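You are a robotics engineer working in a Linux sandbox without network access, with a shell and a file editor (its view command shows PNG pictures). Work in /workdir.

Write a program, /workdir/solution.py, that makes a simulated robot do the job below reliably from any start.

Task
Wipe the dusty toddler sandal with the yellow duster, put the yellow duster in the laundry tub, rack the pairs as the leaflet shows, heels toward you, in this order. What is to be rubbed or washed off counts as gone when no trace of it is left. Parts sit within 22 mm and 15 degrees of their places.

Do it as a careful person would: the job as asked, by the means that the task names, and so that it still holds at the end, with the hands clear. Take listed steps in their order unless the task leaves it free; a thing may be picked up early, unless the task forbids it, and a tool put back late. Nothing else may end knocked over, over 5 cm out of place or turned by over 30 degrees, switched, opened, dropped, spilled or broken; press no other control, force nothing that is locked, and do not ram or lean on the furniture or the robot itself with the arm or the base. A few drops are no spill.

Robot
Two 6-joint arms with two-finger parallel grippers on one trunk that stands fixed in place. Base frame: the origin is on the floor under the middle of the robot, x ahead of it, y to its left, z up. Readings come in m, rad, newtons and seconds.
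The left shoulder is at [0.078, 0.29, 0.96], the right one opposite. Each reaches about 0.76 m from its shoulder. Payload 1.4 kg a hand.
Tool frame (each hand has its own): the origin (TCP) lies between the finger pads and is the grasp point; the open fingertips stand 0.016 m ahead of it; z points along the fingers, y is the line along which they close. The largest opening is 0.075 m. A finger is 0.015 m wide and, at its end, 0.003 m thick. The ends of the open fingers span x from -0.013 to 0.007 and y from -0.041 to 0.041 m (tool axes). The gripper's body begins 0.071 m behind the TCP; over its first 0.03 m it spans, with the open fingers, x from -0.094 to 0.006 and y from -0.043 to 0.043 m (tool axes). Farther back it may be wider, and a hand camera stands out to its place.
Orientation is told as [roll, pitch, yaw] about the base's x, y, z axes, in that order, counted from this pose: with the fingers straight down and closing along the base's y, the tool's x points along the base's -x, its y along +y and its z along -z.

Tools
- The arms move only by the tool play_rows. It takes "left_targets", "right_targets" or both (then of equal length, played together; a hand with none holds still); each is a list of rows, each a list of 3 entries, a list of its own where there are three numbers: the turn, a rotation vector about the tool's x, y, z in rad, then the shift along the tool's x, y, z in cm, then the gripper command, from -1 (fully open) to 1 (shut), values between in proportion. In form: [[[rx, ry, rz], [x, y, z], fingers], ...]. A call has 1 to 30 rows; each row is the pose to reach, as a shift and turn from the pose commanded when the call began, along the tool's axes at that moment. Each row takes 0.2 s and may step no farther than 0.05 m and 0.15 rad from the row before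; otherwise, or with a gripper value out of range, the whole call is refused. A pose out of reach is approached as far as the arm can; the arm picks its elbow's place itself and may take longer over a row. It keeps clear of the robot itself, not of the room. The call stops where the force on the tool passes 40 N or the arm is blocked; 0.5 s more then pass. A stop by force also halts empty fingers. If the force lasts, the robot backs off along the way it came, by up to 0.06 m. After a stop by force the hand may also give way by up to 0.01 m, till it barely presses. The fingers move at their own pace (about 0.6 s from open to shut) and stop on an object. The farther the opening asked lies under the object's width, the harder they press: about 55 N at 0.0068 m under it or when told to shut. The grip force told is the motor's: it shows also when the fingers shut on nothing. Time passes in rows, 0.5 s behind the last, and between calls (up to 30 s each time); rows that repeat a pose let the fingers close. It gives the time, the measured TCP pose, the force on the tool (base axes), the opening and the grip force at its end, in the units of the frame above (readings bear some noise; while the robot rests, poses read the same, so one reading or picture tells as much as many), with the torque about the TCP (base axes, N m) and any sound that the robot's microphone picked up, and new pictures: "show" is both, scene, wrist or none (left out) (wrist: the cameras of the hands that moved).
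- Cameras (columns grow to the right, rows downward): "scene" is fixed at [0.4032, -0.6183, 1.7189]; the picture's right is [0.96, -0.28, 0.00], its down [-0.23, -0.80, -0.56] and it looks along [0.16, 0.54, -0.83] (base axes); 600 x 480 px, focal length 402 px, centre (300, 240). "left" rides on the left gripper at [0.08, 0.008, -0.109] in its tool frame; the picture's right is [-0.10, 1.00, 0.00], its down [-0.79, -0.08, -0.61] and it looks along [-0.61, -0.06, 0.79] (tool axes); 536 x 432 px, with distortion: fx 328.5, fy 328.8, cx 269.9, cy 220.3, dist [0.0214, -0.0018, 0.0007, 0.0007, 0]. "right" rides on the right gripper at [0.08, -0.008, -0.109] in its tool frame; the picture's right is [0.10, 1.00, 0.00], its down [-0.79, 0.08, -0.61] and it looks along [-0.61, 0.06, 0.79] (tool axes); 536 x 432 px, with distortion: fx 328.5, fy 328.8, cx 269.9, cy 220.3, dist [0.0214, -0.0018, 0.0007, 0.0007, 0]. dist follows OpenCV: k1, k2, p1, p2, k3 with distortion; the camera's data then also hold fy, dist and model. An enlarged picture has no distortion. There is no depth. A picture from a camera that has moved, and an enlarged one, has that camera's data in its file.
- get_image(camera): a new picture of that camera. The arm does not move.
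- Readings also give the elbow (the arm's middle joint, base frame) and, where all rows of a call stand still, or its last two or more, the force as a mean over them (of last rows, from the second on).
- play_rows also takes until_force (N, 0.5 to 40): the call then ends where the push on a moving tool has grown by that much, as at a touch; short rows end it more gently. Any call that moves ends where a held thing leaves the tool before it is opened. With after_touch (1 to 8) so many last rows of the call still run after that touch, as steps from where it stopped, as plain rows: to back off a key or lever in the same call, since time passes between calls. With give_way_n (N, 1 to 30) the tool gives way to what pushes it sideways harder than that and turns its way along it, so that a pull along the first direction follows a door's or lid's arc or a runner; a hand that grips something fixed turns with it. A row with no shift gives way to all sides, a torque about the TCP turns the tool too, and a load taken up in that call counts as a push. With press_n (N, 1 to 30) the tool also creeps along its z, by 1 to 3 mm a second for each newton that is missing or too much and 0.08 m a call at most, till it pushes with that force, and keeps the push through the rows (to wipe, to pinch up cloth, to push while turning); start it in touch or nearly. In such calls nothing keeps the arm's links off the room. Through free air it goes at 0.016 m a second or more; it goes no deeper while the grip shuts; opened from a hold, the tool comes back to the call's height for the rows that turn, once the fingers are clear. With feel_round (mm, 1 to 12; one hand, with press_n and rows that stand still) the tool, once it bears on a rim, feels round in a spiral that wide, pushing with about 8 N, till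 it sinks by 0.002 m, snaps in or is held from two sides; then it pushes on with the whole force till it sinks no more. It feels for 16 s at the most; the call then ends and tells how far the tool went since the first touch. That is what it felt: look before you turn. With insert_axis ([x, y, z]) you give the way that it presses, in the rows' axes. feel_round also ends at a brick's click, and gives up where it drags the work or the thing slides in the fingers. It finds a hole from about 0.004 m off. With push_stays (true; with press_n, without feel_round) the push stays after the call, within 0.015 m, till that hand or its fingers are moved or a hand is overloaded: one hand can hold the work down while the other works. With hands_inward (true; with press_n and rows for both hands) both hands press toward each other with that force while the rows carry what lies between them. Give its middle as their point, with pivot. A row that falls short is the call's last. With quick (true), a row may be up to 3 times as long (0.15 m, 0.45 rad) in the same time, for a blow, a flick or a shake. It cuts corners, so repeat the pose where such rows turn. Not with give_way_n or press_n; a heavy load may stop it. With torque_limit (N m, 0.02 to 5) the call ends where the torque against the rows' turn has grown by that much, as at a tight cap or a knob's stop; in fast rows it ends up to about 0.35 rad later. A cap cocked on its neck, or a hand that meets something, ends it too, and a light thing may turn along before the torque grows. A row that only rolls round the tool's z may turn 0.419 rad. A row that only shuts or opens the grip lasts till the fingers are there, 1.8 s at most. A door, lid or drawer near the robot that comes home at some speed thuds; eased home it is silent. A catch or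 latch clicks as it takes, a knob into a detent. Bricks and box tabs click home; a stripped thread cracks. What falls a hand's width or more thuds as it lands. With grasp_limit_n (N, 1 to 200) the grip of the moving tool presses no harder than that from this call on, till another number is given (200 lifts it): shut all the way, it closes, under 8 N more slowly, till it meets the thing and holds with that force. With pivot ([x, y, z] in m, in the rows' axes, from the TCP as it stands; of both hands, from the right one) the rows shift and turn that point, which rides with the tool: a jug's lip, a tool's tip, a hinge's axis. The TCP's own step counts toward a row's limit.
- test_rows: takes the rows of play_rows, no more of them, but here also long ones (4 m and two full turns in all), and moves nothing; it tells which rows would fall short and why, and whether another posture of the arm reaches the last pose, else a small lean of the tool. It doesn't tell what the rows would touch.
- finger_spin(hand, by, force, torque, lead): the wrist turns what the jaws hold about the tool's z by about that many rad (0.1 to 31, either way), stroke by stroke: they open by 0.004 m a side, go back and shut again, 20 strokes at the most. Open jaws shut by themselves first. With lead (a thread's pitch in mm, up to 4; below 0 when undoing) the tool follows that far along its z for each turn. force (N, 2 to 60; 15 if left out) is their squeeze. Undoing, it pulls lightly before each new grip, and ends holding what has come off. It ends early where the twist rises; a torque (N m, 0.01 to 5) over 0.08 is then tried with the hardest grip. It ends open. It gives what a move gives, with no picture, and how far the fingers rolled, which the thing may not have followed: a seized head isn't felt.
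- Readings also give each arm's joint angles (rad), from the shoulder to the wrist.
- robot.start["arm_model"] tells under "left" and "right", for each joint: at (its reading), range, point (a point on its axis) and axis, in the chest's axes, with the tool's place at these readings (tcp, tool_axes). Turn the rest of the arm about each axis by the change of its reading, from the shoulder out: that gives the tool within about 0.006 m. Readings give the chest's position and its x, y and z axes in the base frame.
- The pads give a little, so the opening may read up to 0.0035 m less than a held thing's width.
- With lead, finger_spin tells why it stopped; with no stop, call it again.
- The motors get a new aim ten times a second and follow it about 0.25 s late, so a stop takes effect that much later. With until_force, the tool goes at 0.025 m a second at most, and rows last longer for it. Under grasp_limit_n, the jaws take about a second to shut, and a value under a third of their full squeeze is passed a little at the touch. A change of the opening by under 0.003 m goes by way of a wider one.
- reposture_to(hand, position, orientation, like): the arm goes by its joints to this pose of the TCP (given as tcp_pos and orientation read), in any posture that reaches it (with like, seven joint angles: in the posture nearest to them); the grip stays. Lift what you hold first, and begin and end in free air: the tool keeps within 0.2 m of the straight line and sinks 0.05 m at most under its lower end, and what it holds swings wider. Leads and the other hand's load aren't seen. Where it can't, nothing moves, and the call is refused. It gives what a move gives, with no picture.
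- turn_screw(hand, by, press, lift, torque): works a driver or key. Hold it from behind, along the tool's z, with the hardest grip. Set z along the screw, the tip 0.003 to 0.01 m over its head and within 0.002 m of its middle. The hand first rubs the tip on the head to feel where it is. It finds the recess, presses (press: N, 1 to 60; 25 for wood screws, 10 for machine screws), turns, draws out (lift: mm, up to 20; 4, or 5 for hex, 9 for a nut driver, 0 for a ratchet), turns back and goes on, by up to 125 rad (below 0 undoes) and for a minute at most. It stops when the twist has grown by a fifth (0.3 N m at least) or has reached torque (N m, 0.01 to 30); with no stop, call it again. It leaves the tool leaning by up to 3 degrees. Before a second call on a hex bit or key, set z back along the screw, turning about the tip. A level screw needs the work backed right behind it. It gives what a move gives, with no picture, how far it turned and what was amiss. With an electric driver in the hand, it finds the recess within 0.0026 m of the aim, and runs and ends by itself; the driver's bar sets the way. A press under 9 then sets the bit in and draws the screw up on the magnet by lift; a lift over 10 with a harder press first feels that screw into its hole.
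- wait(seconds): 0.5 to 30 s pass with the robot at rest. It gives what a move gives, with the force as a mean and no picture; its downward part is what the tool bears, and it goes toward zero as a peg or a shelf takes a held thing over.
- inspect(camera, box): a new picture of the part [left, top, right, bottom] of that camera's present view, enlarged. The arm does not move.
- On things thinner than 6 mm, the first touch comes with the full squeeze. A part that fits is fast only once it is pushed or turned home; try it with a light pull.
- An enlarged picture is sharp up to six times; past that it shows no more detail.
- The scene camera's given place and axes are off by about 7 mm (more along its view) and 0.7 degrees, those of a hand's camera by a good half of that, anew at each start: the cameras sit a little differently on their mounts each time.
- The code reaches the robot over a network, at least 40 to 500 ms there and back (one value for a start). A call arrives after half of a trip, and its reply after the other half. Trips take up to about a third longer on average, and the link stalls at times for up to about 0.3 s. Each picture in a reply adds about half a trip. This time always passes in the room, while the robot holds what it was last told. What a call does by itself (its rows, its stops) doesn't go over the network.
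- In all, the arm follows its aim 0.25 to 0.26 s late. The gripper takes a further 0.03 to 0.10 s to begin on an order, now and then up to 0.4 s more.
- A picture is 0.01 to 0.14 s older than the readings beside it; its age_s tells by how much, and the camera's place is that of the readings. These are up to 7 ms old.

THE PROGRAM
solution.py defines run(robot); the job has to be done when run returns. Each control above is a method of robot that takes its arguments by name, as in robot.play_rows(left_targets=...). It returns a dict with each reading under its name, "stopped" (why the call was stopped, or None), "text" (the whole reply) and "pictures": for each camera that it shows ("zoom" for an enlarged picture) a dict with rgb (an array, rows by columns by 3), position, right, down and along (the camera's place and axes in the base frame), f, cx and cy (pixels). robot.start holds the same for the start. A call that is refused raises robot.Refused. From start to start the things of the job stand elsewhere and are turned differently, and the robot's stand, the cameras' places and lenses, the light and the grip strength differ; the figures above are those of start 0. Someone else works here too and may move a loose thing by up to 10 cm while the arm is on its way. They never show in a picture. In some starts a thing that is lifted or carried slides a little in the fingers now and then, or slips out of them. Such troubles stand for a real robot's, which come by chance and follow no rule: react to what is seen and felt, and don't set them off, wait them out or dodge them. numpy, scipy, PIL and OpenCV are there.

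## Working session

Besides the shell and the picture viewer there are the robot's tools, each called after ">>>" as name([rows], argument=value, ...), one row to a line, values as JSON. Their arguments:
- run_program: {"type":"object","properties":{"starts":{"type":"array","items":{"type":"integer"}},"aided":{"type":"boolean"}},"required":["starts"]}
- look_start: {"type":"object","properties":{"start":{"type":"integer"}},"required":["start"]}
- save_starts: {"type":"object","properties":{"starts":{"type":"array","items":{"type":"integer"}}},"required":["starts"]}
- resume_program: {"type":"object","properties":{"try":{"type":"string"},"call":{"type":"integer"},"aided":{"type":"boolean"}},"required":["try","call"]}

Start 0 reads:
time_s: 0.0
left_tcp_pos: [0.2993, 0.1469, 0.9826]
left_orientation: [-0.003, -0.002, -0.003]
left_wrist_force: [0.0, 0.1, -0.2]
left_ft_torque: [0.01, 0.0, 0.01]
left_gripper_width: 0.0751
left_gripper_force: 0.0
left_joint angles: [0.494, 0.187, 0.0, 1.609, 1.342, 1.569, 0.492]
left_elbow: [0.1214, 0.2642, 1.219]
right_tcp_pos: [0.2697, -0.4546, 0.9813]
right_orientation: [-0.009, 0.005, 0.0]
right_wrist_force: [0.0, -0.7, -0.5]
right_ft_torque: [-0.06, 0.02, -0.03]
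right_gripper_width: 0.075
right_gripper_force: 0.0
right_joint angles: [-0.543, 0.094, 0.0, 1.723, 1.325, 1.58, -0.543]
right_elbow: [0.0971, -0.3216, 1.2232]
chest position: [0.0001, 0.0001, 0.96]
chest axes: [[1.0, 0.0, 0.0], [0.0, 1.0, 0.0], [0.0, 0.0, 1.0]]
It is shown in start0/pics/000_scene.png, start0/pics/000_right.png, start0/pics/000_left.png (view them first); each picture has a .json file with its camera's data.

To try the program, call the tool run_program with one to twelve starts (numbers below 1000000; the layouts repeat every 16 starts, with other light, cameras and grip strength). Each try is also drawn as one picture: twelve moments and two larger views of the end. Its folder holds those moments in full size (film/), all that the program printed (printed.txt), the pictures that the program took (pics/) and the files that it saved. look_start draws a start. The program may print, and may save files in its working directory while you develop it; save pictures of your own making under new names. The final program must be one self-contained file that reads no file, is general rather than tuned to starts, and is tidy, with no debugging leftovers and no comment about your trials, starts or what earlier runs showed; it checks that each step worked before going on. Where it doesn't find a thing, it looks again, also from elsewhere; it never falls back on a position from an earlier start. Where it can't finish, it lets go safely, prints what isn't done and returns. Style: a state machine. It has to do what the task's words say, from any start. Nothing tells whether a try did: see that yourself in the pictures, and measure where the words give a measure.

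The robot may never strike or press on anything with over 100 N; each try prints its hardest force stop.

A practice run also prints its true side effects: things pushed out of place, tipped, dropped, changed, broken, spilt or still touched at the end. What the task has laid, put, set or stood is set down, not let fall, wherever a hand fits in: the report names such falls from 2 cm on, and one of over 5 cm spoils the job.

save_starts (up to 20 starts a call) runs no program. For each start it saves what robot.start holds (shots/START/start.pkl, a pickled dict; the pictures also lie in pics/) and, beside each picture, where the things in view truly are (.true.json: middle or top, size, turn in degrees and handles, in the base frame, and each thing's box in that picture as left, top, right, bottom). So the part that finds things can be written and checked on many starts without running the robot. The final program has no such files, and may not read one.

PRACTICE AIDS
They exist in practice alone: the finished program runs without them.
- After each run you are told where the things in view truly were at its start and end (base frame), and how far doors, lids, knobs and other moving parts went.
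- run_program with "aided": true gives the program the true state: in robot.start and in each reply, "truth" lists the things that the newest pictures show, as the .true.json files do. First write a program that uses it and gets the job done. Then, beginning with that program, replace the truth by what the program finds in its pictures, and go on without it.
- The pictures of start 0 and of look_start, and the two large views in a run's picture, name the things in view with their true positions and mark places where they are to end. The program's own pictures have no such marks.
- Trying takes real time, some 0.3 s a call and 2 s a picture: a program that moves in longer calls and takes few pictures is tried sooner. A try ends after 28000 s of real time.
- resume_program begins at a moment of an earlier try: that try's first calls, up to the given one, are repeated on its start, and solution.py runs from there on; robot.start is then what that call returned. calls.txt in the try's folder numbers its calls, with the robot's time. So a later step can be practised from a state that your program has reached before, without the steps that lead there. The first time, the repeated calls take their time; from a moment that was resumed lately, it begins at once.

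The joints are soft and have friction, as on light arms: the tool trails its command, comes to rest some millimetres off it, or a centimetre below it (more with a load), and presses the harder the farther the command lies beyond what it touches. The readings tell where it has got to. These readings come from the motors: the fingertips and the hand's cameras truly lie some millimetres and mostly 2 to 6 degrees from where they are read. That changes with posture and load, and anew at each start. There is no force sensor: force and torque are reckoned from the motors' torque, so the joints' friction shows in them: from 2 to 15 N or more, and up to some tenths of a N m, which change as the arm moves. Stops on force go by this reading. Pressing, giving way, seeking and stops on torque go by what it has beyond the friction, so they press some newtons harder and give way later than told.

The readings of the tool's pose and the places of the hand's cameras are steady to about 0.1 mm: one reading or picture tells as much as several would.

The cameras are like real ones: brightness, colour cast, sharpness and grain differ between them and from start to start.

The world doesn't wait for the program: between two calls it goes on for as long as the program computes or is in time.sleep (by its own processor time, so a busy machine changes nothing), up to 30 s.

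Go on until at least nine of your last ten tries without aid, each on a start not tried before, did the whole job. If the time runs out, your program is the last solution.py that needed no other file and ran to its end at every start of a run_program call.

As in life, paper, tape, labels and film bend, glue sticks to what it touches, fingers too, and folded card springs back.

```bash
cd /workdir; ls -laR . | head -50; cat start0/pics/*.json; nproc; free -g; python3 -c "import numpy, scipy, cv2, PIL; print(numpy.__version__, scipy.__version__, cv2.__version__, PIL.__version__)"; python3 --version
```

```text
.:
total 16
drwxr-xr-x  4 agent agent 4096 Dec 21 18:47 .
drwxr-xr-x 22 root  root  4096 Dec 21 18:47 ..
drwxr-xr-x  2 agent agent 4096 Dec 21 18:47 pics
drwxr-xr-x  3 agent agent 4096 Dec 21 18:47 start0

./pics:
total 8
drwxr-xr-x 2 agent agent 4096 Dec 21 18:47 .
drwxr-xr-x 4 agent agent 4096 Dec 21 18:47 ..

./start0:
total 12
drwxr-xr-x 3 agent agent 4096 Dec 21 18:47 .
drwxr-xr-x 4 agent agent 4096 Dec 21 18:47 ..
drwxr-xr-x 2 agent agent 4096 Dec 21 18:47 pics

./start0/pics:
total 988
drwxr-xr-x 2 agent agent   4096 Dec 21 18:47 .
drwxr-xr-x 3 agent agent   4096 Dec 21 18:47 ..
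-rw-r--r-- 1 agent agent    276 Jan  1  1970 000_left.json
-rw-r--r-- 1 agent agent 309265 Jan  1  1970 000_left.png
-rw-r--r-- 1 agent agent    277 Jan  1  1970 000_right.json
-rw-r--r-- 1 agent agent 260065 Jan  1  1970 000_right.png
-rw-r--r-- 1 agent agent    199 Jan  1  1970 000_scene.json
-rw-r--r-- 1 agent agent 414395 Jan  1  1970 000_scene.png
{"position": [0.2195, 0.156, 1.0925], "right": [0.1008, 0.995, -0.0039], "down": [0.7859, -0.0772, 0.6135], "along": [0.6101, -0.0649, -0.7897], "f": 328.5, "cx": 269.9, "cy": 220.3, "fy": 328.8, "dist": [0.0214, -0.0018, 0.0007, 0.0007, 0], "model": "radial", "age_s": 0.017}{"position": [0.1893, -0.461, 1.0909], "right": [-0.0961, 0.9954, -0.0078], "down": [0.7901, 0.0811, 0.6076], "along": [0.6054, 0.0522, -0.7942], "f": 328.5, "cx": 269.9, "cy": 220.3, "fy": 328.8, "dist": [0.0214, -0.0018, 0.0007, 0.0007, 0], "model": "radial", "age_s": 0.039}{"position": [0.4032, -0.6183, 1.7189], "right": [0.9602, -0.2794, 0.0], "down": [-0.2313, -0.7952, -0.5605], "along": [0.1566, 0.5382, -0.8281], "f": 402.0, "cx": 300.0, "cy": 240.0, "age_s": 0.056}2
               total        used        free      shared  buff/cache   available
Mem:               3           0           3           0           0           3
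Swap:              0           0           0
2.3.5 1.16.1 4.12.0 12.3.0
Python 3.13.15
```

View /workdir/start0/pics/000_scene.png

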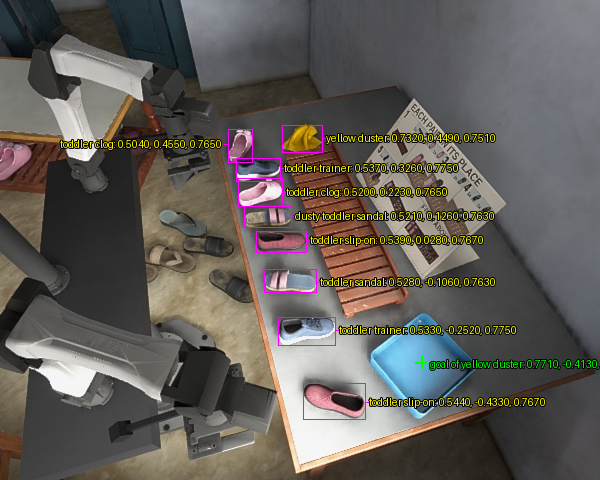

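View /workdir/start0/pics/000_right.png

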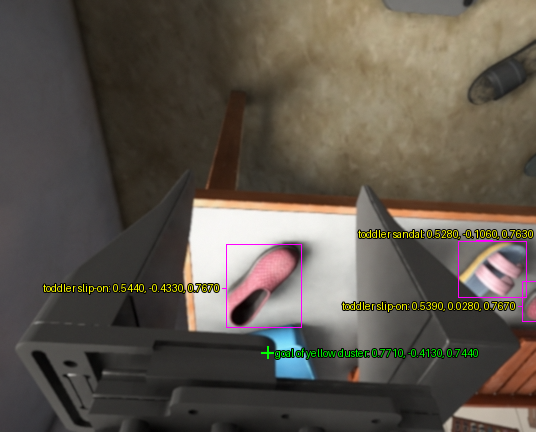

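View /workdir/start0/pics/000_left.png

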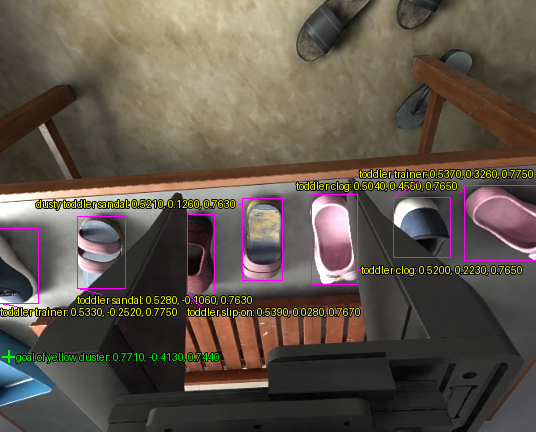

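>>> save_starts(starts=[0,1,2,3,4,5,6,7,8,9,10,11,12,13,14,15])

```text
shots/0: start.pkl, pics/000_scene.true.json, pics/000_right.true.json, pics/000_left.true.json
shots/1: start.pkl, pics/000_scene.true.json, pics/000_right.true.json, pics/000_left.true.json
shots/2: start.pkl, pics/000_scene.true.json, pics/000_right.true.json, pics/000_left.true.json
shots/3: start.pkl, pics/000_scene.true.json, pics/000_right.true.json, pics/000_left.true.json
shots/4: start.pkl, pics/000_scene.true.json, pics/000_right.true.json, pics/000_left.true.json
shots/5: start.pkl, pics/000_scene.true.json, pics/000_right.true.json, pics/000_left.true.json
shots/6: start.pkl, pics/000_scene.true.json, pics/000_right.true.json, pics/000_left.true.json
shots/7: start.pkl, pics/000_scene.true.json, pics/000_right.true.json, pics/000_left.true.json
shots/8: start.pkl, pics/000_scene.true.json, pics/000_right.true.json, pics/000_left.true.json
shots/9: start.pkl, pics/000_scene.true.json, pics/000_right.true.json, pics/000_left.true.json
shots/10: start.pkl, pics/000_scene.true.json, pics/000_right.true.json, pics/000_left.true.json
shots/11: start.pkl, pics/000_scene.true.json, pics/000_right.true.json, pics/000_left.true.json
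shots/12: start.pkl, pics/000_scene.true.json, pics/000_right.true.json, pics/000_left.true.json
shots/13: start.pkl, pics/000_scene.true.json, pics/000_right.true.json, pics/000_left.true.json
shots/14: start.pkl, pics/000_scene.true.json, pics/000_right.true.json, pics/000_left.true.json
shots/15: start.pkl, pics/000_scene.true.json, pics/000_right.true.json, pics/000_left.true.json
```

>>> look_start(start=1)

```text
time_s: 0.0
left_tcp_pos: [0.295, 0.1571, 0.9821]
left_orientation: [0.003, -0.004, -0.003]
left_wrist_force: [0.4, 0.2, -0.3]
left_ft_torque: [0.02, -0.03, -0.03]
left_gripper_width: 0.0752
left_gripper_force: 0.1
left_joint angles: [0.476, 0.155, 0.0, 1.649, 1.335, 1.576, 0.473]
left_elbow: [0.1131, 0.2716, 1.2214]
right_tcp_pos: [0.2706, -0.45, 0.9804]
right_orientation: [-0.014, -0.002, -0.003]
right_wrist_force: [0.1, 0.6, 0.0]
right_ft_torque: [-0.01, 0.02, -0.02]
right_gripper_width: 0.0747
right_gripper_force: 0.1
right_joint angles: [-0.527, 0.082, 0.0, 1.738, 1.312, 1.581, -0.524]
right_elbow: [0.0948, -0.3189, 1.226]
chest position: [0.0001, -0.0, 0.9601]
chest axes: [[1.0, 0.0, 0.0], [0.0, 1.0, 0.0], [0.0, 0.0, 1.0]]
pictures: runs/002_start1/pics/000_scene.png, runs/002_start1/pics/000_right.png, runs/002_start1/pics/000_left.png
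```

```bash
cd /workdir; ls shots/0 shots/0/pics runs/*; cat shots/0/pics/000_scene.true.json; echo; python3 -c "
import pickle
d=pickle.load(open('shots/0/start.pkl','rb'))
for k,v in d.items():
    if k=='pictures':
        for c,p in v.items(): print(c,{a:(b if a!='rgb' else b.shape) for a,b in p.items()})
    else: print(k,':',v)
"
```

```text
runs/002_start1:
pics

shots/0:
pics
start.pkl

shots/0/pics:
000_left.json
000_left.png
000_left.true.json
000_right.json
000_right.png
000_right.true.json
000_scene.json
000_scene.png
000_scene.true.json
{"time_s": 0.0, "things": [{"name": "yellow duster", "centre": [0.732, 0.449, 0.751], "corners": [[0.716, 0.501, 0.745], [0.641, 0.423, 0.741], [0.72, 0.372, 0.748], [0.787, 0.409, 0.742]], "top_z": 0.773, "box": [282, 125, 322, 152]}, {"name": "dusty toddler sandal", "centre": [0.521, 0.126, 0.763], "size": [0.056, 0.144, 0.046], "yaw": -97.0, "tilt": 0, "foot_top_z": [0.74, 0.786], "box": [244, 206, 291, 227]}, {"name": "tub", "top": [0.771, -0.413, 0.744], "size": [0.169, 0.184], "yaw": -70.0}, {"name": "toddler clog", "centre": [0.52, 0.223, 0.765], "size": [0.055, 0.14, 0.051], "yaw": -83.0, "tilt": 0, "foot_top_z": [0.74, 0.791], "box": [238, 178, 282, 206]}, {"name": "toddler clog", "centre": [0.504, 0.455, 0.765], "size": [0.055, 0.14, 0.051], "yaw": -33.0, "tilt": 0, "foot_top_z": [0.74, 0.791], "box": [228, 129, 252, 162]}, {"name": "toddler sandal", "centre": [0.528, -0.106, 0.763], "size": [0.056, 0.144, 0.046], "yaw": 67.0, "tilt": 0, "foot_top_z": [0.74, 0.786], "box": [264, 269, 316, 292]}, {"name": "toddler trainer", "centre": [0.533, -0.252, 0.775], "size": [0.053, 0.147, 0.07], "yaw": -93.0, "tilt": 0, "foot_top_z": [0.74, 0.81], "box": [278, 317, 335, 345]}, {"name": "toddler trainer", "centre": [0.537, 0.326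, 0.775], "size": [0.053, 0.147, 0.07], "yaw": -94.0, "tilt": 0, "foot_top_z": [0.74, 0.81], "box": [236, 158, 280, 181]}, {"name": "toddler slip-on", "centre": [0.544, -0.433, 0.767], "size": [0.05, 0.144, 0.054], "yaw": 56.0, "tilt": 0, "foot_top_z": [0.74, 0.794], "box": [303, 383, 365, 419]}, {"name": "toddler slip-on", "centre": [0.539, 0.028, 0.767], "size": [0.05, 0.144, 0.054], "yaw": -101.0, "tilt": 0, "foot_top_z": [0.74, 0.794], "box": [256, 231, 306, 252]}]}
stopped : None
text : time_s: 0.0
left_tcp_pos: [0.2993, 0.1469, 0.9826]
left_orientation: [-0.003, -0.002, -0.003]
left_wrist_force: [0.0, 0.1, -0.2]
left_ft_torque: [0.01, 0.0, 0.01]
left_gripper_width: 0.0751
left_gripper_force: 0.0
left_joint angles: [0.494, 0.187, 0.0, 1.609, 1.342, 1.569, 0.492]
left_elbow: [0.1214, 0.2642, 1.219]
right_tcp_pos: [0.2697, -0.4546, 0.9813]
right_orientation: [-0.009, 0.005, 0.0]
right_wrist_force: [0.0, -0.7, -0.5]
right_ft_torque: [-0.06, 0.02, -0.03]
right_gripper_width: 0.075
right_gripper_force: 0.0
right_joint angles: [-0.543, 0.094, 0.0, 1.723, 1.325, 1.58, -0.543]
right_elbow: [0.0971, -0.3216, 1.2232]
chest position: [0.0001, 0.0001, 0.96]
chest axes: [[1.0, 0.0, 0.0], [0.0, 1.0, 0.0], [0.0, 0.0, 1.0]]
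time_s : 0.0
left_tcp_pos : [0.2993, 0.1469, 0.9826]
left_orientation : [-0.003, -0.002, -0.003]
left_wrist_force : [0.0, 0.1, -0.2]
left_ft_torque : [0.01, 0.0, 0.01]
left_gripper_width : 0.0751
left_gripper_force : 0.0
left_joint angles : [0.494, 0.187, 0.0, 1.609, 1.342, 1.569, 0.492]
left_elbow : [0.1214, 0.2642, 1.219]
right_tcp_pos : [0.2697, -0.4546, 0.9813]
right_orientation : [-0.009, 0.005, 0.0]
right_wrist_force : [0.0, -0.7, -0.5]
right_ft_torque : [-0.06, 0.02, -0.03]
right_gripper_width : 0.075
right_gripper_force : 0.0
right_joint angles : [-0.543, 0.094, 0.0, 1.723, 1.325, 1.58, -0.543]
right_elbow : [0.0971, -0.3216, 1.2232]
chest position : [0.0001, 0.0001, 0.96]
chest axes : [[1.0, 0.0, 0.0], [0.0, 1.0, 0.0], [0.0, 0.0, 1.0]]
scene {'position': array([ 0.4032, -0.6183,  1.7189]), 'right': array([ 0.9602, -0.2794,  0.    ]), 'down': array([-0.2313, -0.7952, -0.5605]), 'along': array([ 0.1566,  0.5382, -0.8281]), 'f': 402.0, 'cx': 300.0, 'cy': 240.0, 'age_s': 0.056, 'rgb': (480, 600, 3)}
right {'position': array([ 0.1893, -0.461 ,  1.0909]), 'right': array([-0.0961,  0.9954, -0.0078]), 'down': array([0.7901, 0.0811, 0.6076]), 'along': array([ 0.6054,  0.0522, -0.7942]), 'f': 328.5, 'cx': 269.9, 'cy': 220.3, 'fy': 328.8, 'dist': array([ 0.0214, -0.0018,  0.0007,  0.0007,  0.    ]), 'model': 'radial', 'age_s': 0.039, 'rgb': (432, 536, 3)}
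left {'position': array([0.2195, 0.156 , 1.0925]), 'right': array([ 0.1008,  0.995 , -0.0039]), 'down': array([ 0.7859, -0.0772,  0.6135]), 'along': array([ 0.6101, -0.0649, -0.7897]), 'f': 328.5, 'cx': 269.9, 'cy': 220.3, 'fy': 328.8, 'dist': array([ 0.0214, -0.0018,  0.0007,  0.0007,  0.    ]), 'model': 'radial', 'age_s': 0.017, 'rgb': (432, 536, 3)}
arm_model : {'left': {'at': [0.49445, 0.18692, 0.0, 1.60972, 1.34129, 1.56818, 0.49166], 'range': [[-2.58309, 3.01942], [-1.53589, 2.05949], [0.0, 0.0], [0.03491, 3.05433], [-1.53589, 1.53589], [0.03491, 3.10669], [-2.05949, 2.05949]], 'point': [[0.06, 0.3, -0.0409], [0.0776, 0.2905, 0.0], [0.0776, 0.2905, 0.0], [0.1208, 0.2672, 0.2594], [0.3428, 0.1475, 0.263], [0.3778, 0.1287, 0.1891], [0.3431, 0.1473, 0.1537]], 'axis': [[0.0, 0.0, -1.0], [0.4745, 0.8802, 0.0], [0.0, 0.0, 0.0], [0.4745, 0.8802, 0.0], [0.4745, 0.8802, 0.0], [0.8802, -0.4745, 0.0035], [-0.0019, 0.0039, 1.0]], 'slides': [False, False, False, False, False, False, False], 'tcp': [0.2993, 0.1469, 0.0226], 'tool_axes': [[-1.0, 0.0028, -0.0019], [0.0028, 1.0, -0.0039], [0.0019, -0.0039, -1.0]]}, 'right': {'at': [-0.54262, 0.09407, 0.0, 1.72299, 1.32418, 1.58022, -0.54192], 'range': [[-2.58309, 3.01942], [-1.53589, 2.05949], [0.0, 0.0], [0.03491, 3.05433], [-1.53589, 1.53589], [0.03491, 3.10669], [-2.05949, 2.05949]], 'point': [[0.06, -0.3, -0.0409], [0.0771, -0.3103, 0.0], [0.0771, -0.3103, 0.0], [0.0984, -0.3231, 0.2628], [0.3144, -0.4534, 0.2613], [0.3482, -0.4738, 0.1873], [0.3142, -0.4537, 0.152]], 'axis': [[0.0, 0.0, 1.0], [0.5164, 0.8564, 0.0], [0.0, 0.0, 0.0], [0.5164, 0.8564, 0.0], [0.5164, 0.8564, 0.0], [-0.8564, 0.5164, -0.0004], [-0.0045, -0.0082, -1.0]], 'slides': [False, False, False, False, False, False, False], 'tcp': [0.2696, -0.4547, 0.0212], 'tool_axes':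 [[-1.0, 0.0006, 0.0045], [0.0006, 1.0, -0.0082], [-0.0045, -0.0082, -1.0]]}}
```

View /workdir/runs/002_start1/pics/000_scene.png

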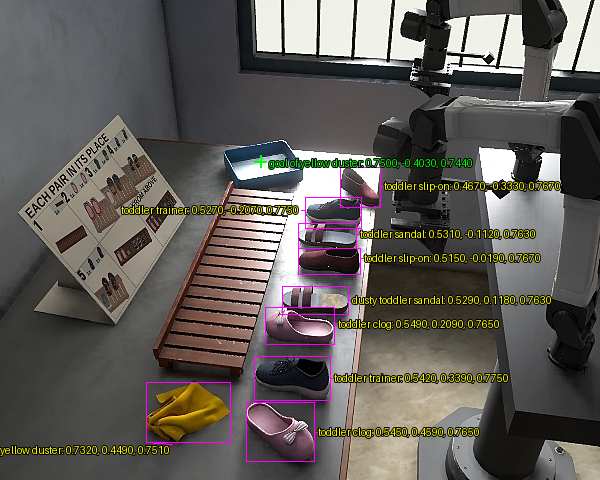

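```bash
cd /workdir; mkdir -p dev; cat > dev/montage.py <<'EOF'
import sys, pickle, numpy as np, cv2
from PIL import Image
def mont(ims, cols):
    h=max(i.shape[0] for i in ims); w=max(i.shape[1] for i in ims)
    rows=(len(ims)+cols-1)//cols
    out=np.zeros((rows*h,cols*w,3),np.uint8)
    for k,i in enumerate(ims):
        out[(k//cols)*h:(k//cols)*h+i.shape[0],(k%cols)*w:(k%cols)*w+i.shape[1]]=i
    return out
if __name__=='__main__':
    for g in range(0,16,6):
        ims=[]
        for s in range(g,min(16,g+6)):
            d=pickle.load(open(f'shots/{s}/start.pkl','rb'))
            im=d['pictures']['scene']['rgb'].copy()
            cv2.putText(im,str(s),(10,30),0,1,(255,255,0),2)
            ims.append(im)
        Image.fromarray(mont(ims,3)).save(f'dev/m{g}.png')
EOF
python3 dev/montage.py
python3 - <<'EOF'
import json,pickle
for s in range(16):
    d=pickle.load(open(f'/workdir/shots/{s}/start.pkl','rb'))
    p=d['pictures']['scene']
    print(s,'cam',p['position'],p['along'],p['f'],p['rgb'].shape,'L',d['left_tcp_pos'],'R',d['right_tcp_pos'],d['chest position'])
    t=json.load(open(f'/workdir/shots/{s}/pics/000_scene.true.json'))
    for th in sorted(t['things'],key=lambda t:-(t.get('centre') or t.get('top'))[1]):
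        print('   ',th['name'],th.get('centre') or th.get('top'),th.get('size'),th.get('yaw'),th.get('foot_top_z'))
EOF
```

```text
0 cam [ 0.4032 -0.6183  1.7189] [ 0.1566  0.5382 -0.8281] 402.0 (480, 600, 3) L [0.2993, 0.1469, 0.9826] R [0.2697, -0.4546, 0.9813] [0.0001, 0.0001, 0.96]
    toddler clog [0.504, 0.455, 0.765] [0.055, 0.14, 0.051] -33.0 [0.74, 0.791]
    yellow duster [0.732, 0.449, 0.751] None None None
    toddler trainer [0.537, 0.326, 0.775] [0.053, 0.147, 0.07] -94.0 [0.74, 0.81]
    toddler clog [0.52, 0.223, 0.765] [0.055, 0.14, 0.051] -83.0 [0.74, 0.791]
    dusty toddler sandal [0.521, 0.126, 0.763] [0.056, 0.144, 0.046] -97.0 [0.74, 0.786]
    toddler slip-on [0.539, 0.028, 0.767] [0.05, 0.144, 0.054] -101.0 [0.74, 0.794]
    toddler sandal [0.528, -0.106, 0.763] [0.056, 0.144, 0.046] 67.0 [0.74, 0.786]
    toddler trainer [0.533, -0.252, 0.775] [0.053, 0.147, 0.07] -93.0 [0.74, 0.81]
    tub [0.771, -0.413, 0.744] [0.169, 0.184] -70.0 None
    toddler slip-on [0.544, -0.433, 0.767] [0.05, 0.144, 0.054] 56.0 [0.74, 0.794]
1 cam [0.4042 1.1099 1.681 ] [ 0.1199 -0.7761 -0.6191] 630.1 (480, 600, 3) L [0.295, 0.1571, 0.9821] R [0.2706, -0.45, 0.9804] [0.0001, -0.0, 0.9601]
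    toddler clog [0.545, 0.459, 0.765] [0.055, 0.14, 0.051] 58.0 [0.74, 0.791]
    yellow duster [0.732, 0.449, 0.751] None None None
    toddler trainer [0.542, 0.339, 0.775] [0.053, 0.147, 0.07] -99.0 [0.74, 0.81]
    toddler clog [0.549, 0.209, 0.765] [0.055, 0.14, 0.051] -90.0 [0.74, 0.791]
    dusty toddler sandal [0.529, 0.118, 0.763] [0.056, 0.144, 0.046] -88.0 [0.74, 0.786]
    toddler slip-on [0.515, -0.019, 0.767] [0.05, 0.144, 0.054] -92.0 [0.74, 0.794]
    toddler sandal [0.531, -0.112, 0.763] [0.056, 0.144, 0.046] -94.0 [0.74, 0.786]
    toddler trainer [0.527, -0.207, 0.775] [0.053, 0.147, 0.07] -99.0 [0.74, 0.81]
    toddler slip-on [0.467, -0.333, 0.767] [0.05, 0.144, 0.054] 44.0 [0.74, 0.794]
    tub [0.75, -0.403, 0.744] [0.169, 0.184] -61.0 None
2 cam [ 0.3801 -0.6319  1.6951] [ 0.1933  0.566  -0.8014] 426.3 (480, 600, 3) L [0.2542, 0.472, 0.9809] R [0.2696, -0.4519, 1.0282] [0.0001, -0.0002, 0.96]
    toddler clog [0.528, 0.456, 0.765] [0.055, 0.14, 0.051] 26.0 [0.74, 0.791]
    yellow duster [0.732, 0.449, 0.751] None None None
    toddler trainer [0.534, 0.301, 0.775] [0.053, 0.147, 0.07] -100.0 [0.74, 0.81]
    toddler clog [0.524, 0.219, 0.765] [0.055, 0.14, 0.051] -89.0 [0.74, 0.791]
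    dusty toddler sandal [0.525, 0.122, 0.763] [0.056, 0.144, 0.046] -79.0 [0.74, 0.786]
    toddler slip-on [0.522, -0.001, 0.767] [0.05, 0.144, 0.054] 78.0 [0.74, 0.794]
    toddler sandal [0.543, -0.097, 0.763] [0.056, 0.144, 0.046] -86.0 [0.74, 0.786]
    toddler trainer [0.533, -0.205, 0.775] [0.053, 0.147, 0.07] -77.0 [0.74, 0.81]
    toddler slip-on [0.511, -0.378, 0.767] [0.05, 0.144, 0.054] -68.0 [0.74, 0.794]
    tub [0.784, -0.41, 0.744] [0.169, 0.184] -99.0 None
3 cam [ 0.6729 -0.7517  1.5848] [-0.1386  0.6453 -0.7513] 419.6 (480, 600, 3) L [0.2964, 0.1551, 0.9825] R [0.2707, -0.4518, 1.0139] [0.0001, 0.0001, 0.96]
    toddler clog [0.5, 0.522, 0.765] [0.055, 0.14, 0.051] -100.0 [0.74, 0.791]
    yellow duster [0.732, 0.449, 0.751] None None None
    toddler trainer [0.522, 0.332, 0.775] [0.053, 0.147, 0.07] -118.0 [0.74, 0.81]
    toddler clog [0.518, 0.228, 0.765] [0.055, 0.14, 0.051] -92.0 [0.74, 0.791]
    dusty toddler sandal [0.522, 0.124, 0.763] [0.056, 0.144, 0.046] -88.0 [0.74, 0.786]
    toddler slip-on [0.517, 0.028, 0.767] [0.05, 0.144, 0.054] -100.0 [0.74, 0.794]
    toddler sandal [0.497, -0.127, 0.763] [0.056, 0.144, 0.046] -87.0 [0.74, 0.786]
    toddler trainer [0.529, -0.225, 0.775] [0.053, 0.147, 0.07] -88.0 [0.74, 0.81]
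    toddler slip-on [0.584, -0.383, 0.767] [0.05, 0.144, 0.054] 151.0 [0.74, 0.794]
    tub [0.761, -0.412, 0.744] [0.169, 0.184] -91.0 None
4 cam [0.4304 0.7086 1.6603] [ 0.1097 -0.5985 -0.7936] 396.1 (480, 600, 3) L [0.2574, 0.471, 0.9811] R [0.3104, -0.1206, 1.0043] [-0.0002, 0.0001, 0.96]
    toddler clog [0.473, 0.469, 0.765] [0.055, 0.14, 0.051] 18.0 [0.74, 0.791]
    yellow duster [0.732, 0.449, 0.751] None None None
    toddler trainer [0.522, 0.322, 0.775] [0.053, 0.147, 0.07] -74.0 [0.74, 0.81]
    toddler clog [0.538, 0.223, 0.765] [0.055, 0.14, 0.051] -83.0 [0.74, 0.791]
    dusty toddler sandal [0.521, 0.136, 0.763] [0.056, 0.144, 0.046] -90.0 [0.74, 0.786]
    toddler slip-on [0.533, 0.006, 0.767] [0.05, 0.144, 0.054] -63.0 [0.74, 0.794]
    toddler sandal [0.542, -0.143, 0.763] [0.056, 0.144, 0.046] -85.0 [0.74, 0.786]
    toddler trainer [0.559, -0.306, 0.775] [0.053, 0.147, 0.07] -89.0 [0.74, 0.81]
    tub [0.776, -0.411, 0.744] [0.169, 0.184] -93.0 None
    toddler slip-on [0.569, -0.457, 0.767] [0.05, 0.144, 0.054] -117.0 [0.74, 0.794]
5 cam [ 0.704 -0.826  1.465] [-0.1028  0.748  -0.6557] 445.1 (480, 600, 3) L [0.2894, 0.1681, 0.9823] R [0.2666, -0.4551, 0.9785] [-0.0001, -0.0, 0.9601]
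    toddler clog [0.519, 0.477, 0.765] [0.055, 0.14, 0.051] -112.0 [0.74, 0.791]
    yellow duster [0.732, 0.449, 0.751] None None None
    toddler trainer [0.529, 0.35, 0.775] [0.053, 0.147, 0.07] -76.0 [0.74, 0.81]
    toddler clog [0.522, 0.211, 0.765] [0.055, 0.14, 0.051] -84.0 [0.74, 0.791]
    dusty toddler sandal [0.515, 0.106, 0.763] [0.056, 0.144, 0.046] -81.0 [0.74, 0.786]
    toddler slip-on [0.546, 0.007, 0.767] [0.05, 0.144, 0.054] -86.0 [0.74, 0.794]
    toddler sandal [0.501, -0.087, 0.763] [0.056, 0.144, 0.046] 74.0 [0.74, 0.786]
    toddler trainer [0.532, -0.221, 0.775] [0.053, 0.147, 0.07] -88.0 [0.74, 0.81]
    toddler slip-on [0.501, -0.393, 0.767] [0.05, 0.144, 0.054] -7.0 [0.74, 0.794]
    tub [0.677, -0.401, 0.744] [0.169, 0.184] -83.0 None
6 cam [0.3852 0.7014 1.6773] [ 0.1549 -0.5831 -0.7975] 404.0 (480, 600, 3) L [0.2559, 0.4738, 0.9816] R [0.2626, -0.0767, 0.9823] [-0.0, 0.0001, 0.9599]
    toddler clog [0.522, 0.486, 0.765] [0.055, 0.14, 0.051] -3.0 [0.74, 0.791]
    yellow duster [0.732, 0.449, 0.751] None None None
    toddler trainer [0.536, 0.307, 0.775] [0.053, 0.147, 0.07] -99.0 [0.74, 0.81]
    toddler clog [0.543, 0.21, 0.765] [0.055, 0.14, 0.051] -78.0 [0.74, 0.791]
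    dusty toddler sandal [0.52, 0.111, 0.763] [0.056, 0.144, 0.046] -97.0 [0.74, 0.786]
    toddler slip-on [0.533, -0.01, 0.767] [0.05, 0.144, 0.054] -85.0 [0.74, 0.794]
    toddler sandal [0.538, -0.096, 0.763] [0.056, 0.144, 0.046] -94.0 [0.74, 0.786]
    toddler trainer [0.531, -0.213, 0.775] [0.053, 0.147, 0.07] -106.0 [0.74, 0.81]
    tub [0.786, -0.39, 0.744] [0.169, 0.184] -98.0 None
    toddler slip-on [0.551, -0.392, 0.767] [0.05, 0.144, 0.054] -58.0 [0.74, 0.794]
7 cam [ 0.4746 -0.7215  1.6132] [ 0.0768  0.6424 -0.7625] 412.0 (480, 600, 3) L [0.2517, 0.4731, 0.9803] R [0.2698, -0.4499, 0.98] [-0.0, 0.0, 0.96]
    toddler clog [0.55, 0.503, 0.765] [0.055, 0.14, 0.051] 162.0 [0.74, 0.791]
    yellow duster [0.732, 0.449, 0.751] None None None
    toddler trainer [0.517, 0.302, 0.775] [0.053, 0.147, 0.07] -101.0 [0.74, 0.81]
    toddler clog [0.534, 0.208, 0.765] [0.055, 0.14, 0.051] -89.0 [0.74, 0.791]
    dusty toddler sandal [0.52, 0.118, 0.763] [0.056, 0.144, 0.046] -101.0 [0.74, 0.786]
    toddler slip-on [0.517, 0.004, 0.767] [0.05, 0.144, 0.054] -101.0 [0.74, 0.794]
    toddler sandal [0.54, -0.109, 0.763] [0.056, 0.144, 0.046] -84.0 [0.74, 0.786]
    toddler trainer [0.534, -0.201, 0.775] [0.053, 0.147, 0.07] -84.0 [0.74, 0.81]
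    toddler slip-on [0.495, -0.361, 0.767] [0.05, 0.144, 0.054] -7.0 [0.74, 0.794]
    tub [0.743, -0.406, 0.744] [0.169, 0.184] -84.0 None
8 cam [0.1437 0.7258 2.0453] [ 0.3385 -0.4446 -0.8293] 564.8 (480, 600, 3) L [0.3012, 0.1399, 1.014] R [0.266, -0.4564, 1.0172] [-0.0, 0.0003, 0.9599]
    toddler clog [0.519, 0.503, 0.765] [0.055, 0.14, 0.051] 40.0 [0.74, 0.791]
    yellow duster [0.732, 0.449, 0.751] None None None
    toddler trainer [0.524, 0.337, 0.775] [0.053, 0.147, 0.07] -106.0 [0.74, 0.81]
    toddler clog [0.512, 0.219, 0.765] [0.055, 0.14, 0.051] -70.0 [0.74, 0.791]
    dusty toddler sandal [0.535, 0.102, 0.763] [0.056, 0.144, 0.046] -82.0 [0.74, 0.786]
    toddler slip-on [0.545, 0.019, 0.767] [0.05, 0.144, 0.054] -90.0 [0.74, 0.794]
    toddler sandal [0.517, -0.116, 0.763] [0.056, 0.144, 0.046] -88.0 [0.74, 0.786]
    toddler trainer [0.53, -0.243, 0.775] [0.053, 0.147, 0.07] -108.0 [0.74, 0.81]
    toddler slip-on [0.541, -0.403, 0.767] [0.05, 0.144, 0.054] -90.0 [0.74, 0.794]
    tub [0.76, -0.406, 0.744] [0.169, 0.184] -79.0 None
9 cam [ 0.416  -0.5833  1.7235] [ 0.1361  0.5407 -0.8301] 417.9 (480, 600, 3) L [0.2555, 0.4703, 0.9813] R [0.268, -0.454, 1.0148] [0.0001, 0.0001, 0.9602]
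    toddler clog [0.517, 0.484, 0.765] [0.055, 0.14, 0.051] 1.0 [0.74, 0.791]
    yellow duster [0.732, 0.449, 0.751] None None None
    toddler trainer [0.53, 0.325, 0.775] [0.053, 0.147, 0.07] -97.0 [0.74, 0.81]
    toddler clog [0.514, 0.243, 0.765] [0.055, 0.14, 0.051] -91.0 [0.74, 0.791]
    dusty toddler sandal [0.516, 0.097, 0.763] [0.056, 0.144, 0.046] -100.0 [0.74, 0.786]
    toddler slip-on [0.535, -0.021, 0.767] [0.05, 0.144, 0.054] -83.0 [0.74, 0.794]
    toddler sandal [0.537, -0.136, 0.763] [0.056, 0.144, 0.046] -90.0 [0.74, 0.786]
    toddler trainer [0.533, -0.23, 0.775] [0.053, 0.147, 0.07] -105.0 [0.74, 0.81]
    tub [0.752, -0.388, 0.744] [0.169, 0.184] -92.0 None
    toddler slip-on [0.532, -0.393, 0.767] [0.05, 0.144, 0.054] 72.0 [0.74, 0.794]
10 cam [0.4807 0.7993 1.5582] [ 0.0252 -0.7013 -0.7124] 418.9 (480, 600, 3) L [0.3193, 0.1016, 0.9824] R [0.2967, -0.1525, 0.9824] [0.0001, -0.0001, 0.9599]
    toddler clog [0.497, 0.475, 0.765] [0.055, 0.14, 0.051] 69.0 [0.74, 0.791]
    yellow duster [0.682, 0.399, 0.751] None None None
    toddler trainer [0.472, 0.266, 0.775] [0.053, 0.147, 0.07] -89.0 [0.74, 0.81]
    toddler clog [0.499, 0.168, 0.765] [0.055, 0.14, 0.051] -93.0 [0.74, 0.791]
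    dusty toddler sandal [0.469, 0.052, 0.763] [0.056, 0.144, 0.046] -85.0 [0.74, 0.786]
    toddler shoe rack [0.671, 0.0, 0.771] [0.6, 0.172, 0.062] -90.0 [0.74, 0.802]
    toddler slip-on [0.492, -0.041, 0.767] [0.05, 0.144, 0.054] 81.0 [0.74, 0.794]
    toddler sandal [0.469, -0.173, 0.763] [0.056, 0.144, 0.046] -90.0 [0.74, 0.786]
    toddler trainer [0.465, -0.274, 0.775] [0.053, 0.147, 0.07] -94.0 [0.74, 0.81]
    toddler slip-on [0.535, -0.433, 0.767] [0.05, 0.144, 0.054] 91.0 [0.74, 0.794]
    tub [0.744, -0.46, 0.744] [0.169, 0.184] -96.0 None
11 cam [0.4793 0.7529 1.4387] [-0.0204 -0.7806 -0.6247] 467.5 (480, 600, 3) L [0.2681, 0.0579, 0.9826] R [0.3257, -0.2228, 0.9825] [0.0002, 0.0, 0.96]
    toddler clog [0.447, 0.363, 0.765] [0.055, 0.14, 0.051] -86.0 [0.74, 0.791]
    yellow duster [0.632, 0.349, 0.751] None None None
    toddler trainer [0.421, 0.227, 0.775] [0.053, 0.147, 0.07] 89.0 [0.74, 0.81]
    toddler clog [0.432, 0.125, 0.765] [0.055, 0.14, 0.051] -71.0 [0.74, 0.791]
    dusty toddler sandal [0.441, -0.016, 0.763] [0.056, 0.144, 0.046] -94.0 [0.74, 0.786]
    toddler shoe rack [0.621, -0.05, 0.771] [0.6, 0.172, 0.062] -90.0 [0.74, 0.802]
    toddler slip-on [0.423, -0.103, 0.767] [0.05, 0.144, 0.054] 88.0 [0.74, 0.794]
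    toddler sandal [0.394, -0.229, 0.763] [0.056, 0.144, 0.046] 21.0 [0.74, 0.786]
    toddler slip-on [0.464, -0.416, 0.767] [0.05, 0.144, 0.054] -92.0 [0.74, 0.794]
    tub [0.756, -0.49, 0.744] [0.169, 0.184] -59.0 None
    toddler trainer [0.483, -0.528, 0.775] [0.053, 0.147, 0.07] -121.0 [0.74, 0.81]
12 cam [0.5078 0.9451 1.4542] [ 0.0896 -0.7787 -0.6209] 457.1 (480, 600, 3) L [0.254, 0.4736, 0.9818] R [0.2733, -0.4519, 0.9807] [0.0, 0.0001, 0.9602]
    toddler clog [0.58, 0.52, 0.765] [0.055, 0.14, 0.051] -35.0 [0.74, 0.791]
    yellow duster [0.732, 0.449, 0.751] None None None
    toddler trainer [0.53, 0.297, 0.775] [0.053, 0.147, 0.07] -85.0 [0.74, 0.81]
    toddler clog [0.527, 0.219, 0.765] [0.055, 0.14, 0.051] -90.0 [0.74, 0.791]
    dusty toddler sandal [0.528, 0.122, 0.763] [0.056, 0.144, 0.046] -102.0 [0.74, 0.786]
    toddler slip-on [0.528, 0.004, 0.767] [0.05, 0.144, 0.054] -83.0 [0.74, 0.794]
    toddler sandal [0.52, -0.12, 0.763] [0.056, 0.144, 0.046] 76.0 [0.74, 0.786]
    toddler trainer [0.538, -0.22, 0.775] [0.053, 0.147, 0.07] -84.0 [0.74, 0.81]
    toddler slip-on [0.522, -0.379, 0.767] [0.05, 0.144, 0.054] 86.0 [0.74, 0.794]
    tub [0.783, -0.384, 0.744] [0.169, 0.184] -95.0 None
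13 cam [ 0.2568 -0.8276  1.4773] [ 0.3162  0.6927 -0.6482] 458.7 (480, 600, 3) L [0.2664, 0.454, 1.0156] R [0.2571, -0.4713, 0.9813] [-0.0, 0.0001, 0.9601]
    toddler clog [0.56, 0.486, 0.765] [0.055, 0.14, 0.051] -9.0 [0.74, 0.791]
    yellow duster [0.682, 0.399, 0.751] None None None
    toddler trainer [0.486, 0.255, 0.775] [0.053, 0.147, 0.07] -90.0 [0.74, 0.81]
    toddler clog [0.491, 0.17, 0.765] [0.055, 0.14, 0.051] -91.0 [0.74, 0.791]
    dusty toddler sandal [0.488, 0.085, 0.763] [0.056, 0.144, 0.046] -91.0 [0.74, 0.786]
    toddler slip-on [0.473, -0.038, 0.767] [0.05, 0.144, 0.054] 67.0 [0.74, 0.794]
    toddler sandal [0.487, -0.14, 0.763] [0.056, 0.144, 0.046] -84.0 [0.74, 0.786]
    toddler trainer [0.48, -0.297, 0.775] [0.053, 0.147, 0.07] -61.0 [0.74, 0.81]
    tub [0.761, -0.43, 0.744] [0.169, 0.184] -75.0 None
    toddler slip-on [0.553, -0.48, 0.767] [0.05, 0.144, 0.054] 143.0 [0.74, 0.794]
14 cam [0.371  0.6851 1.6532] [ 0.1516 -0.5984 -0.7867] 400.5 (480, 600, 3) L [0.2654, 0.4519, 0.9727] R [0.3154, -0.1146, 0.983] [-0.0, 0.0, 0.9601]
    toddler clog [0.541, 0.473, 0.765] [0.055, 0.14, 0.051] -63.0 [0.74, 0.791]
    yellow duster [0.682, 0.399, 0.751] None None None
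    toddler trainer [0.492, 0.295, 0.775] [0.053, 0.147, 0.07] -109.0 [0.74, 0.81]
    toddler clog [0.469, 0.179, 0.765] [0.055, 0.14, 0.051] -75.0 [0.74, 0.791]
    dusty toddler sandal [0.472, 0.073, 0.763] [0.056, 0.144, 0.046] -84.0 [0.74, 0.786]
    toddler shoe rack [0.671, 0.0, 0.771] [0.6, 0.172, 0.062] -90.0 [0.74, 0.802]
    toddler slip-on [0.481, -0.071, 0.767] [0.05, 0.144, 0.054] 90.0 [0.74, 0.794]
    toddler sandal [0.487, -0.162, 0.763] [0.056, 0.144, 0.046] -88.0 [0.74, 0.786]
    toddler trainer [0.455, -0.293, 0.775] [0.053, 0.147, 0.07] -100.0 [0.74, 0.81]
    toddler slip-on [0.482, -0.424, 0.767] [0.05, 0.144, 0.054] -138.0 [0.74, 0.794]
    tub [0.673, -0.444, 0.744] [0.169, 0.184] -95.0 None
15 cam [0.4659 0.8448 1.5795] [ 0.1218 -0.673  -0.7296] 410.5 (480, 600, 3) L [0.252, 0.4721, 1.025] R [0.3117, -0.1169, 0.9828] [-0.0, 0.0001, 0.9601]
    toddler clog [0.516, 0.527, 0.765] [0.055, 0.14, 0.051] 6.0 [0.74, 0.791]
    yellow duster [0.732, 0.449, 0.751] None None None
    toddler trainer [0.531, 0.311, 0.775] [0.053, 0.147, 0.07] -89.0 [0.74, 0.81]
    toddler clog [0.514, 0.226, 0.765] [0.055, 0.14, 0.051] -89.0 [0.74, 0.791]
    dusty toddler sandal [0.527, 0.118, 0.763] [0.056, 0.144, 0.046] -85.0 [0.74, 0.786]
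    toddler slip-on [0.53, 0.018, 0.767] [0.05, 0.144, 0.054] -97.0 [0.74, 0.794]
    toddler sandal [0.533, -0.149, 0.763] [0.056, 0.144, 0.046] -90.0 [0.74, 0.786]
    toddler trainer [0.525, -0.235, 0.775] [0.053, 0.147, 0.07] -92.0 [0.74, 0.81]
    toddler slip-on [0.533, -0.326, 0.767] [0.05, 0.144, 0.054] 98.0 [0.74, 0.794]
    tub [0.764, -0.381, 0.744] [0.169, 0.184] -93.0 None
```

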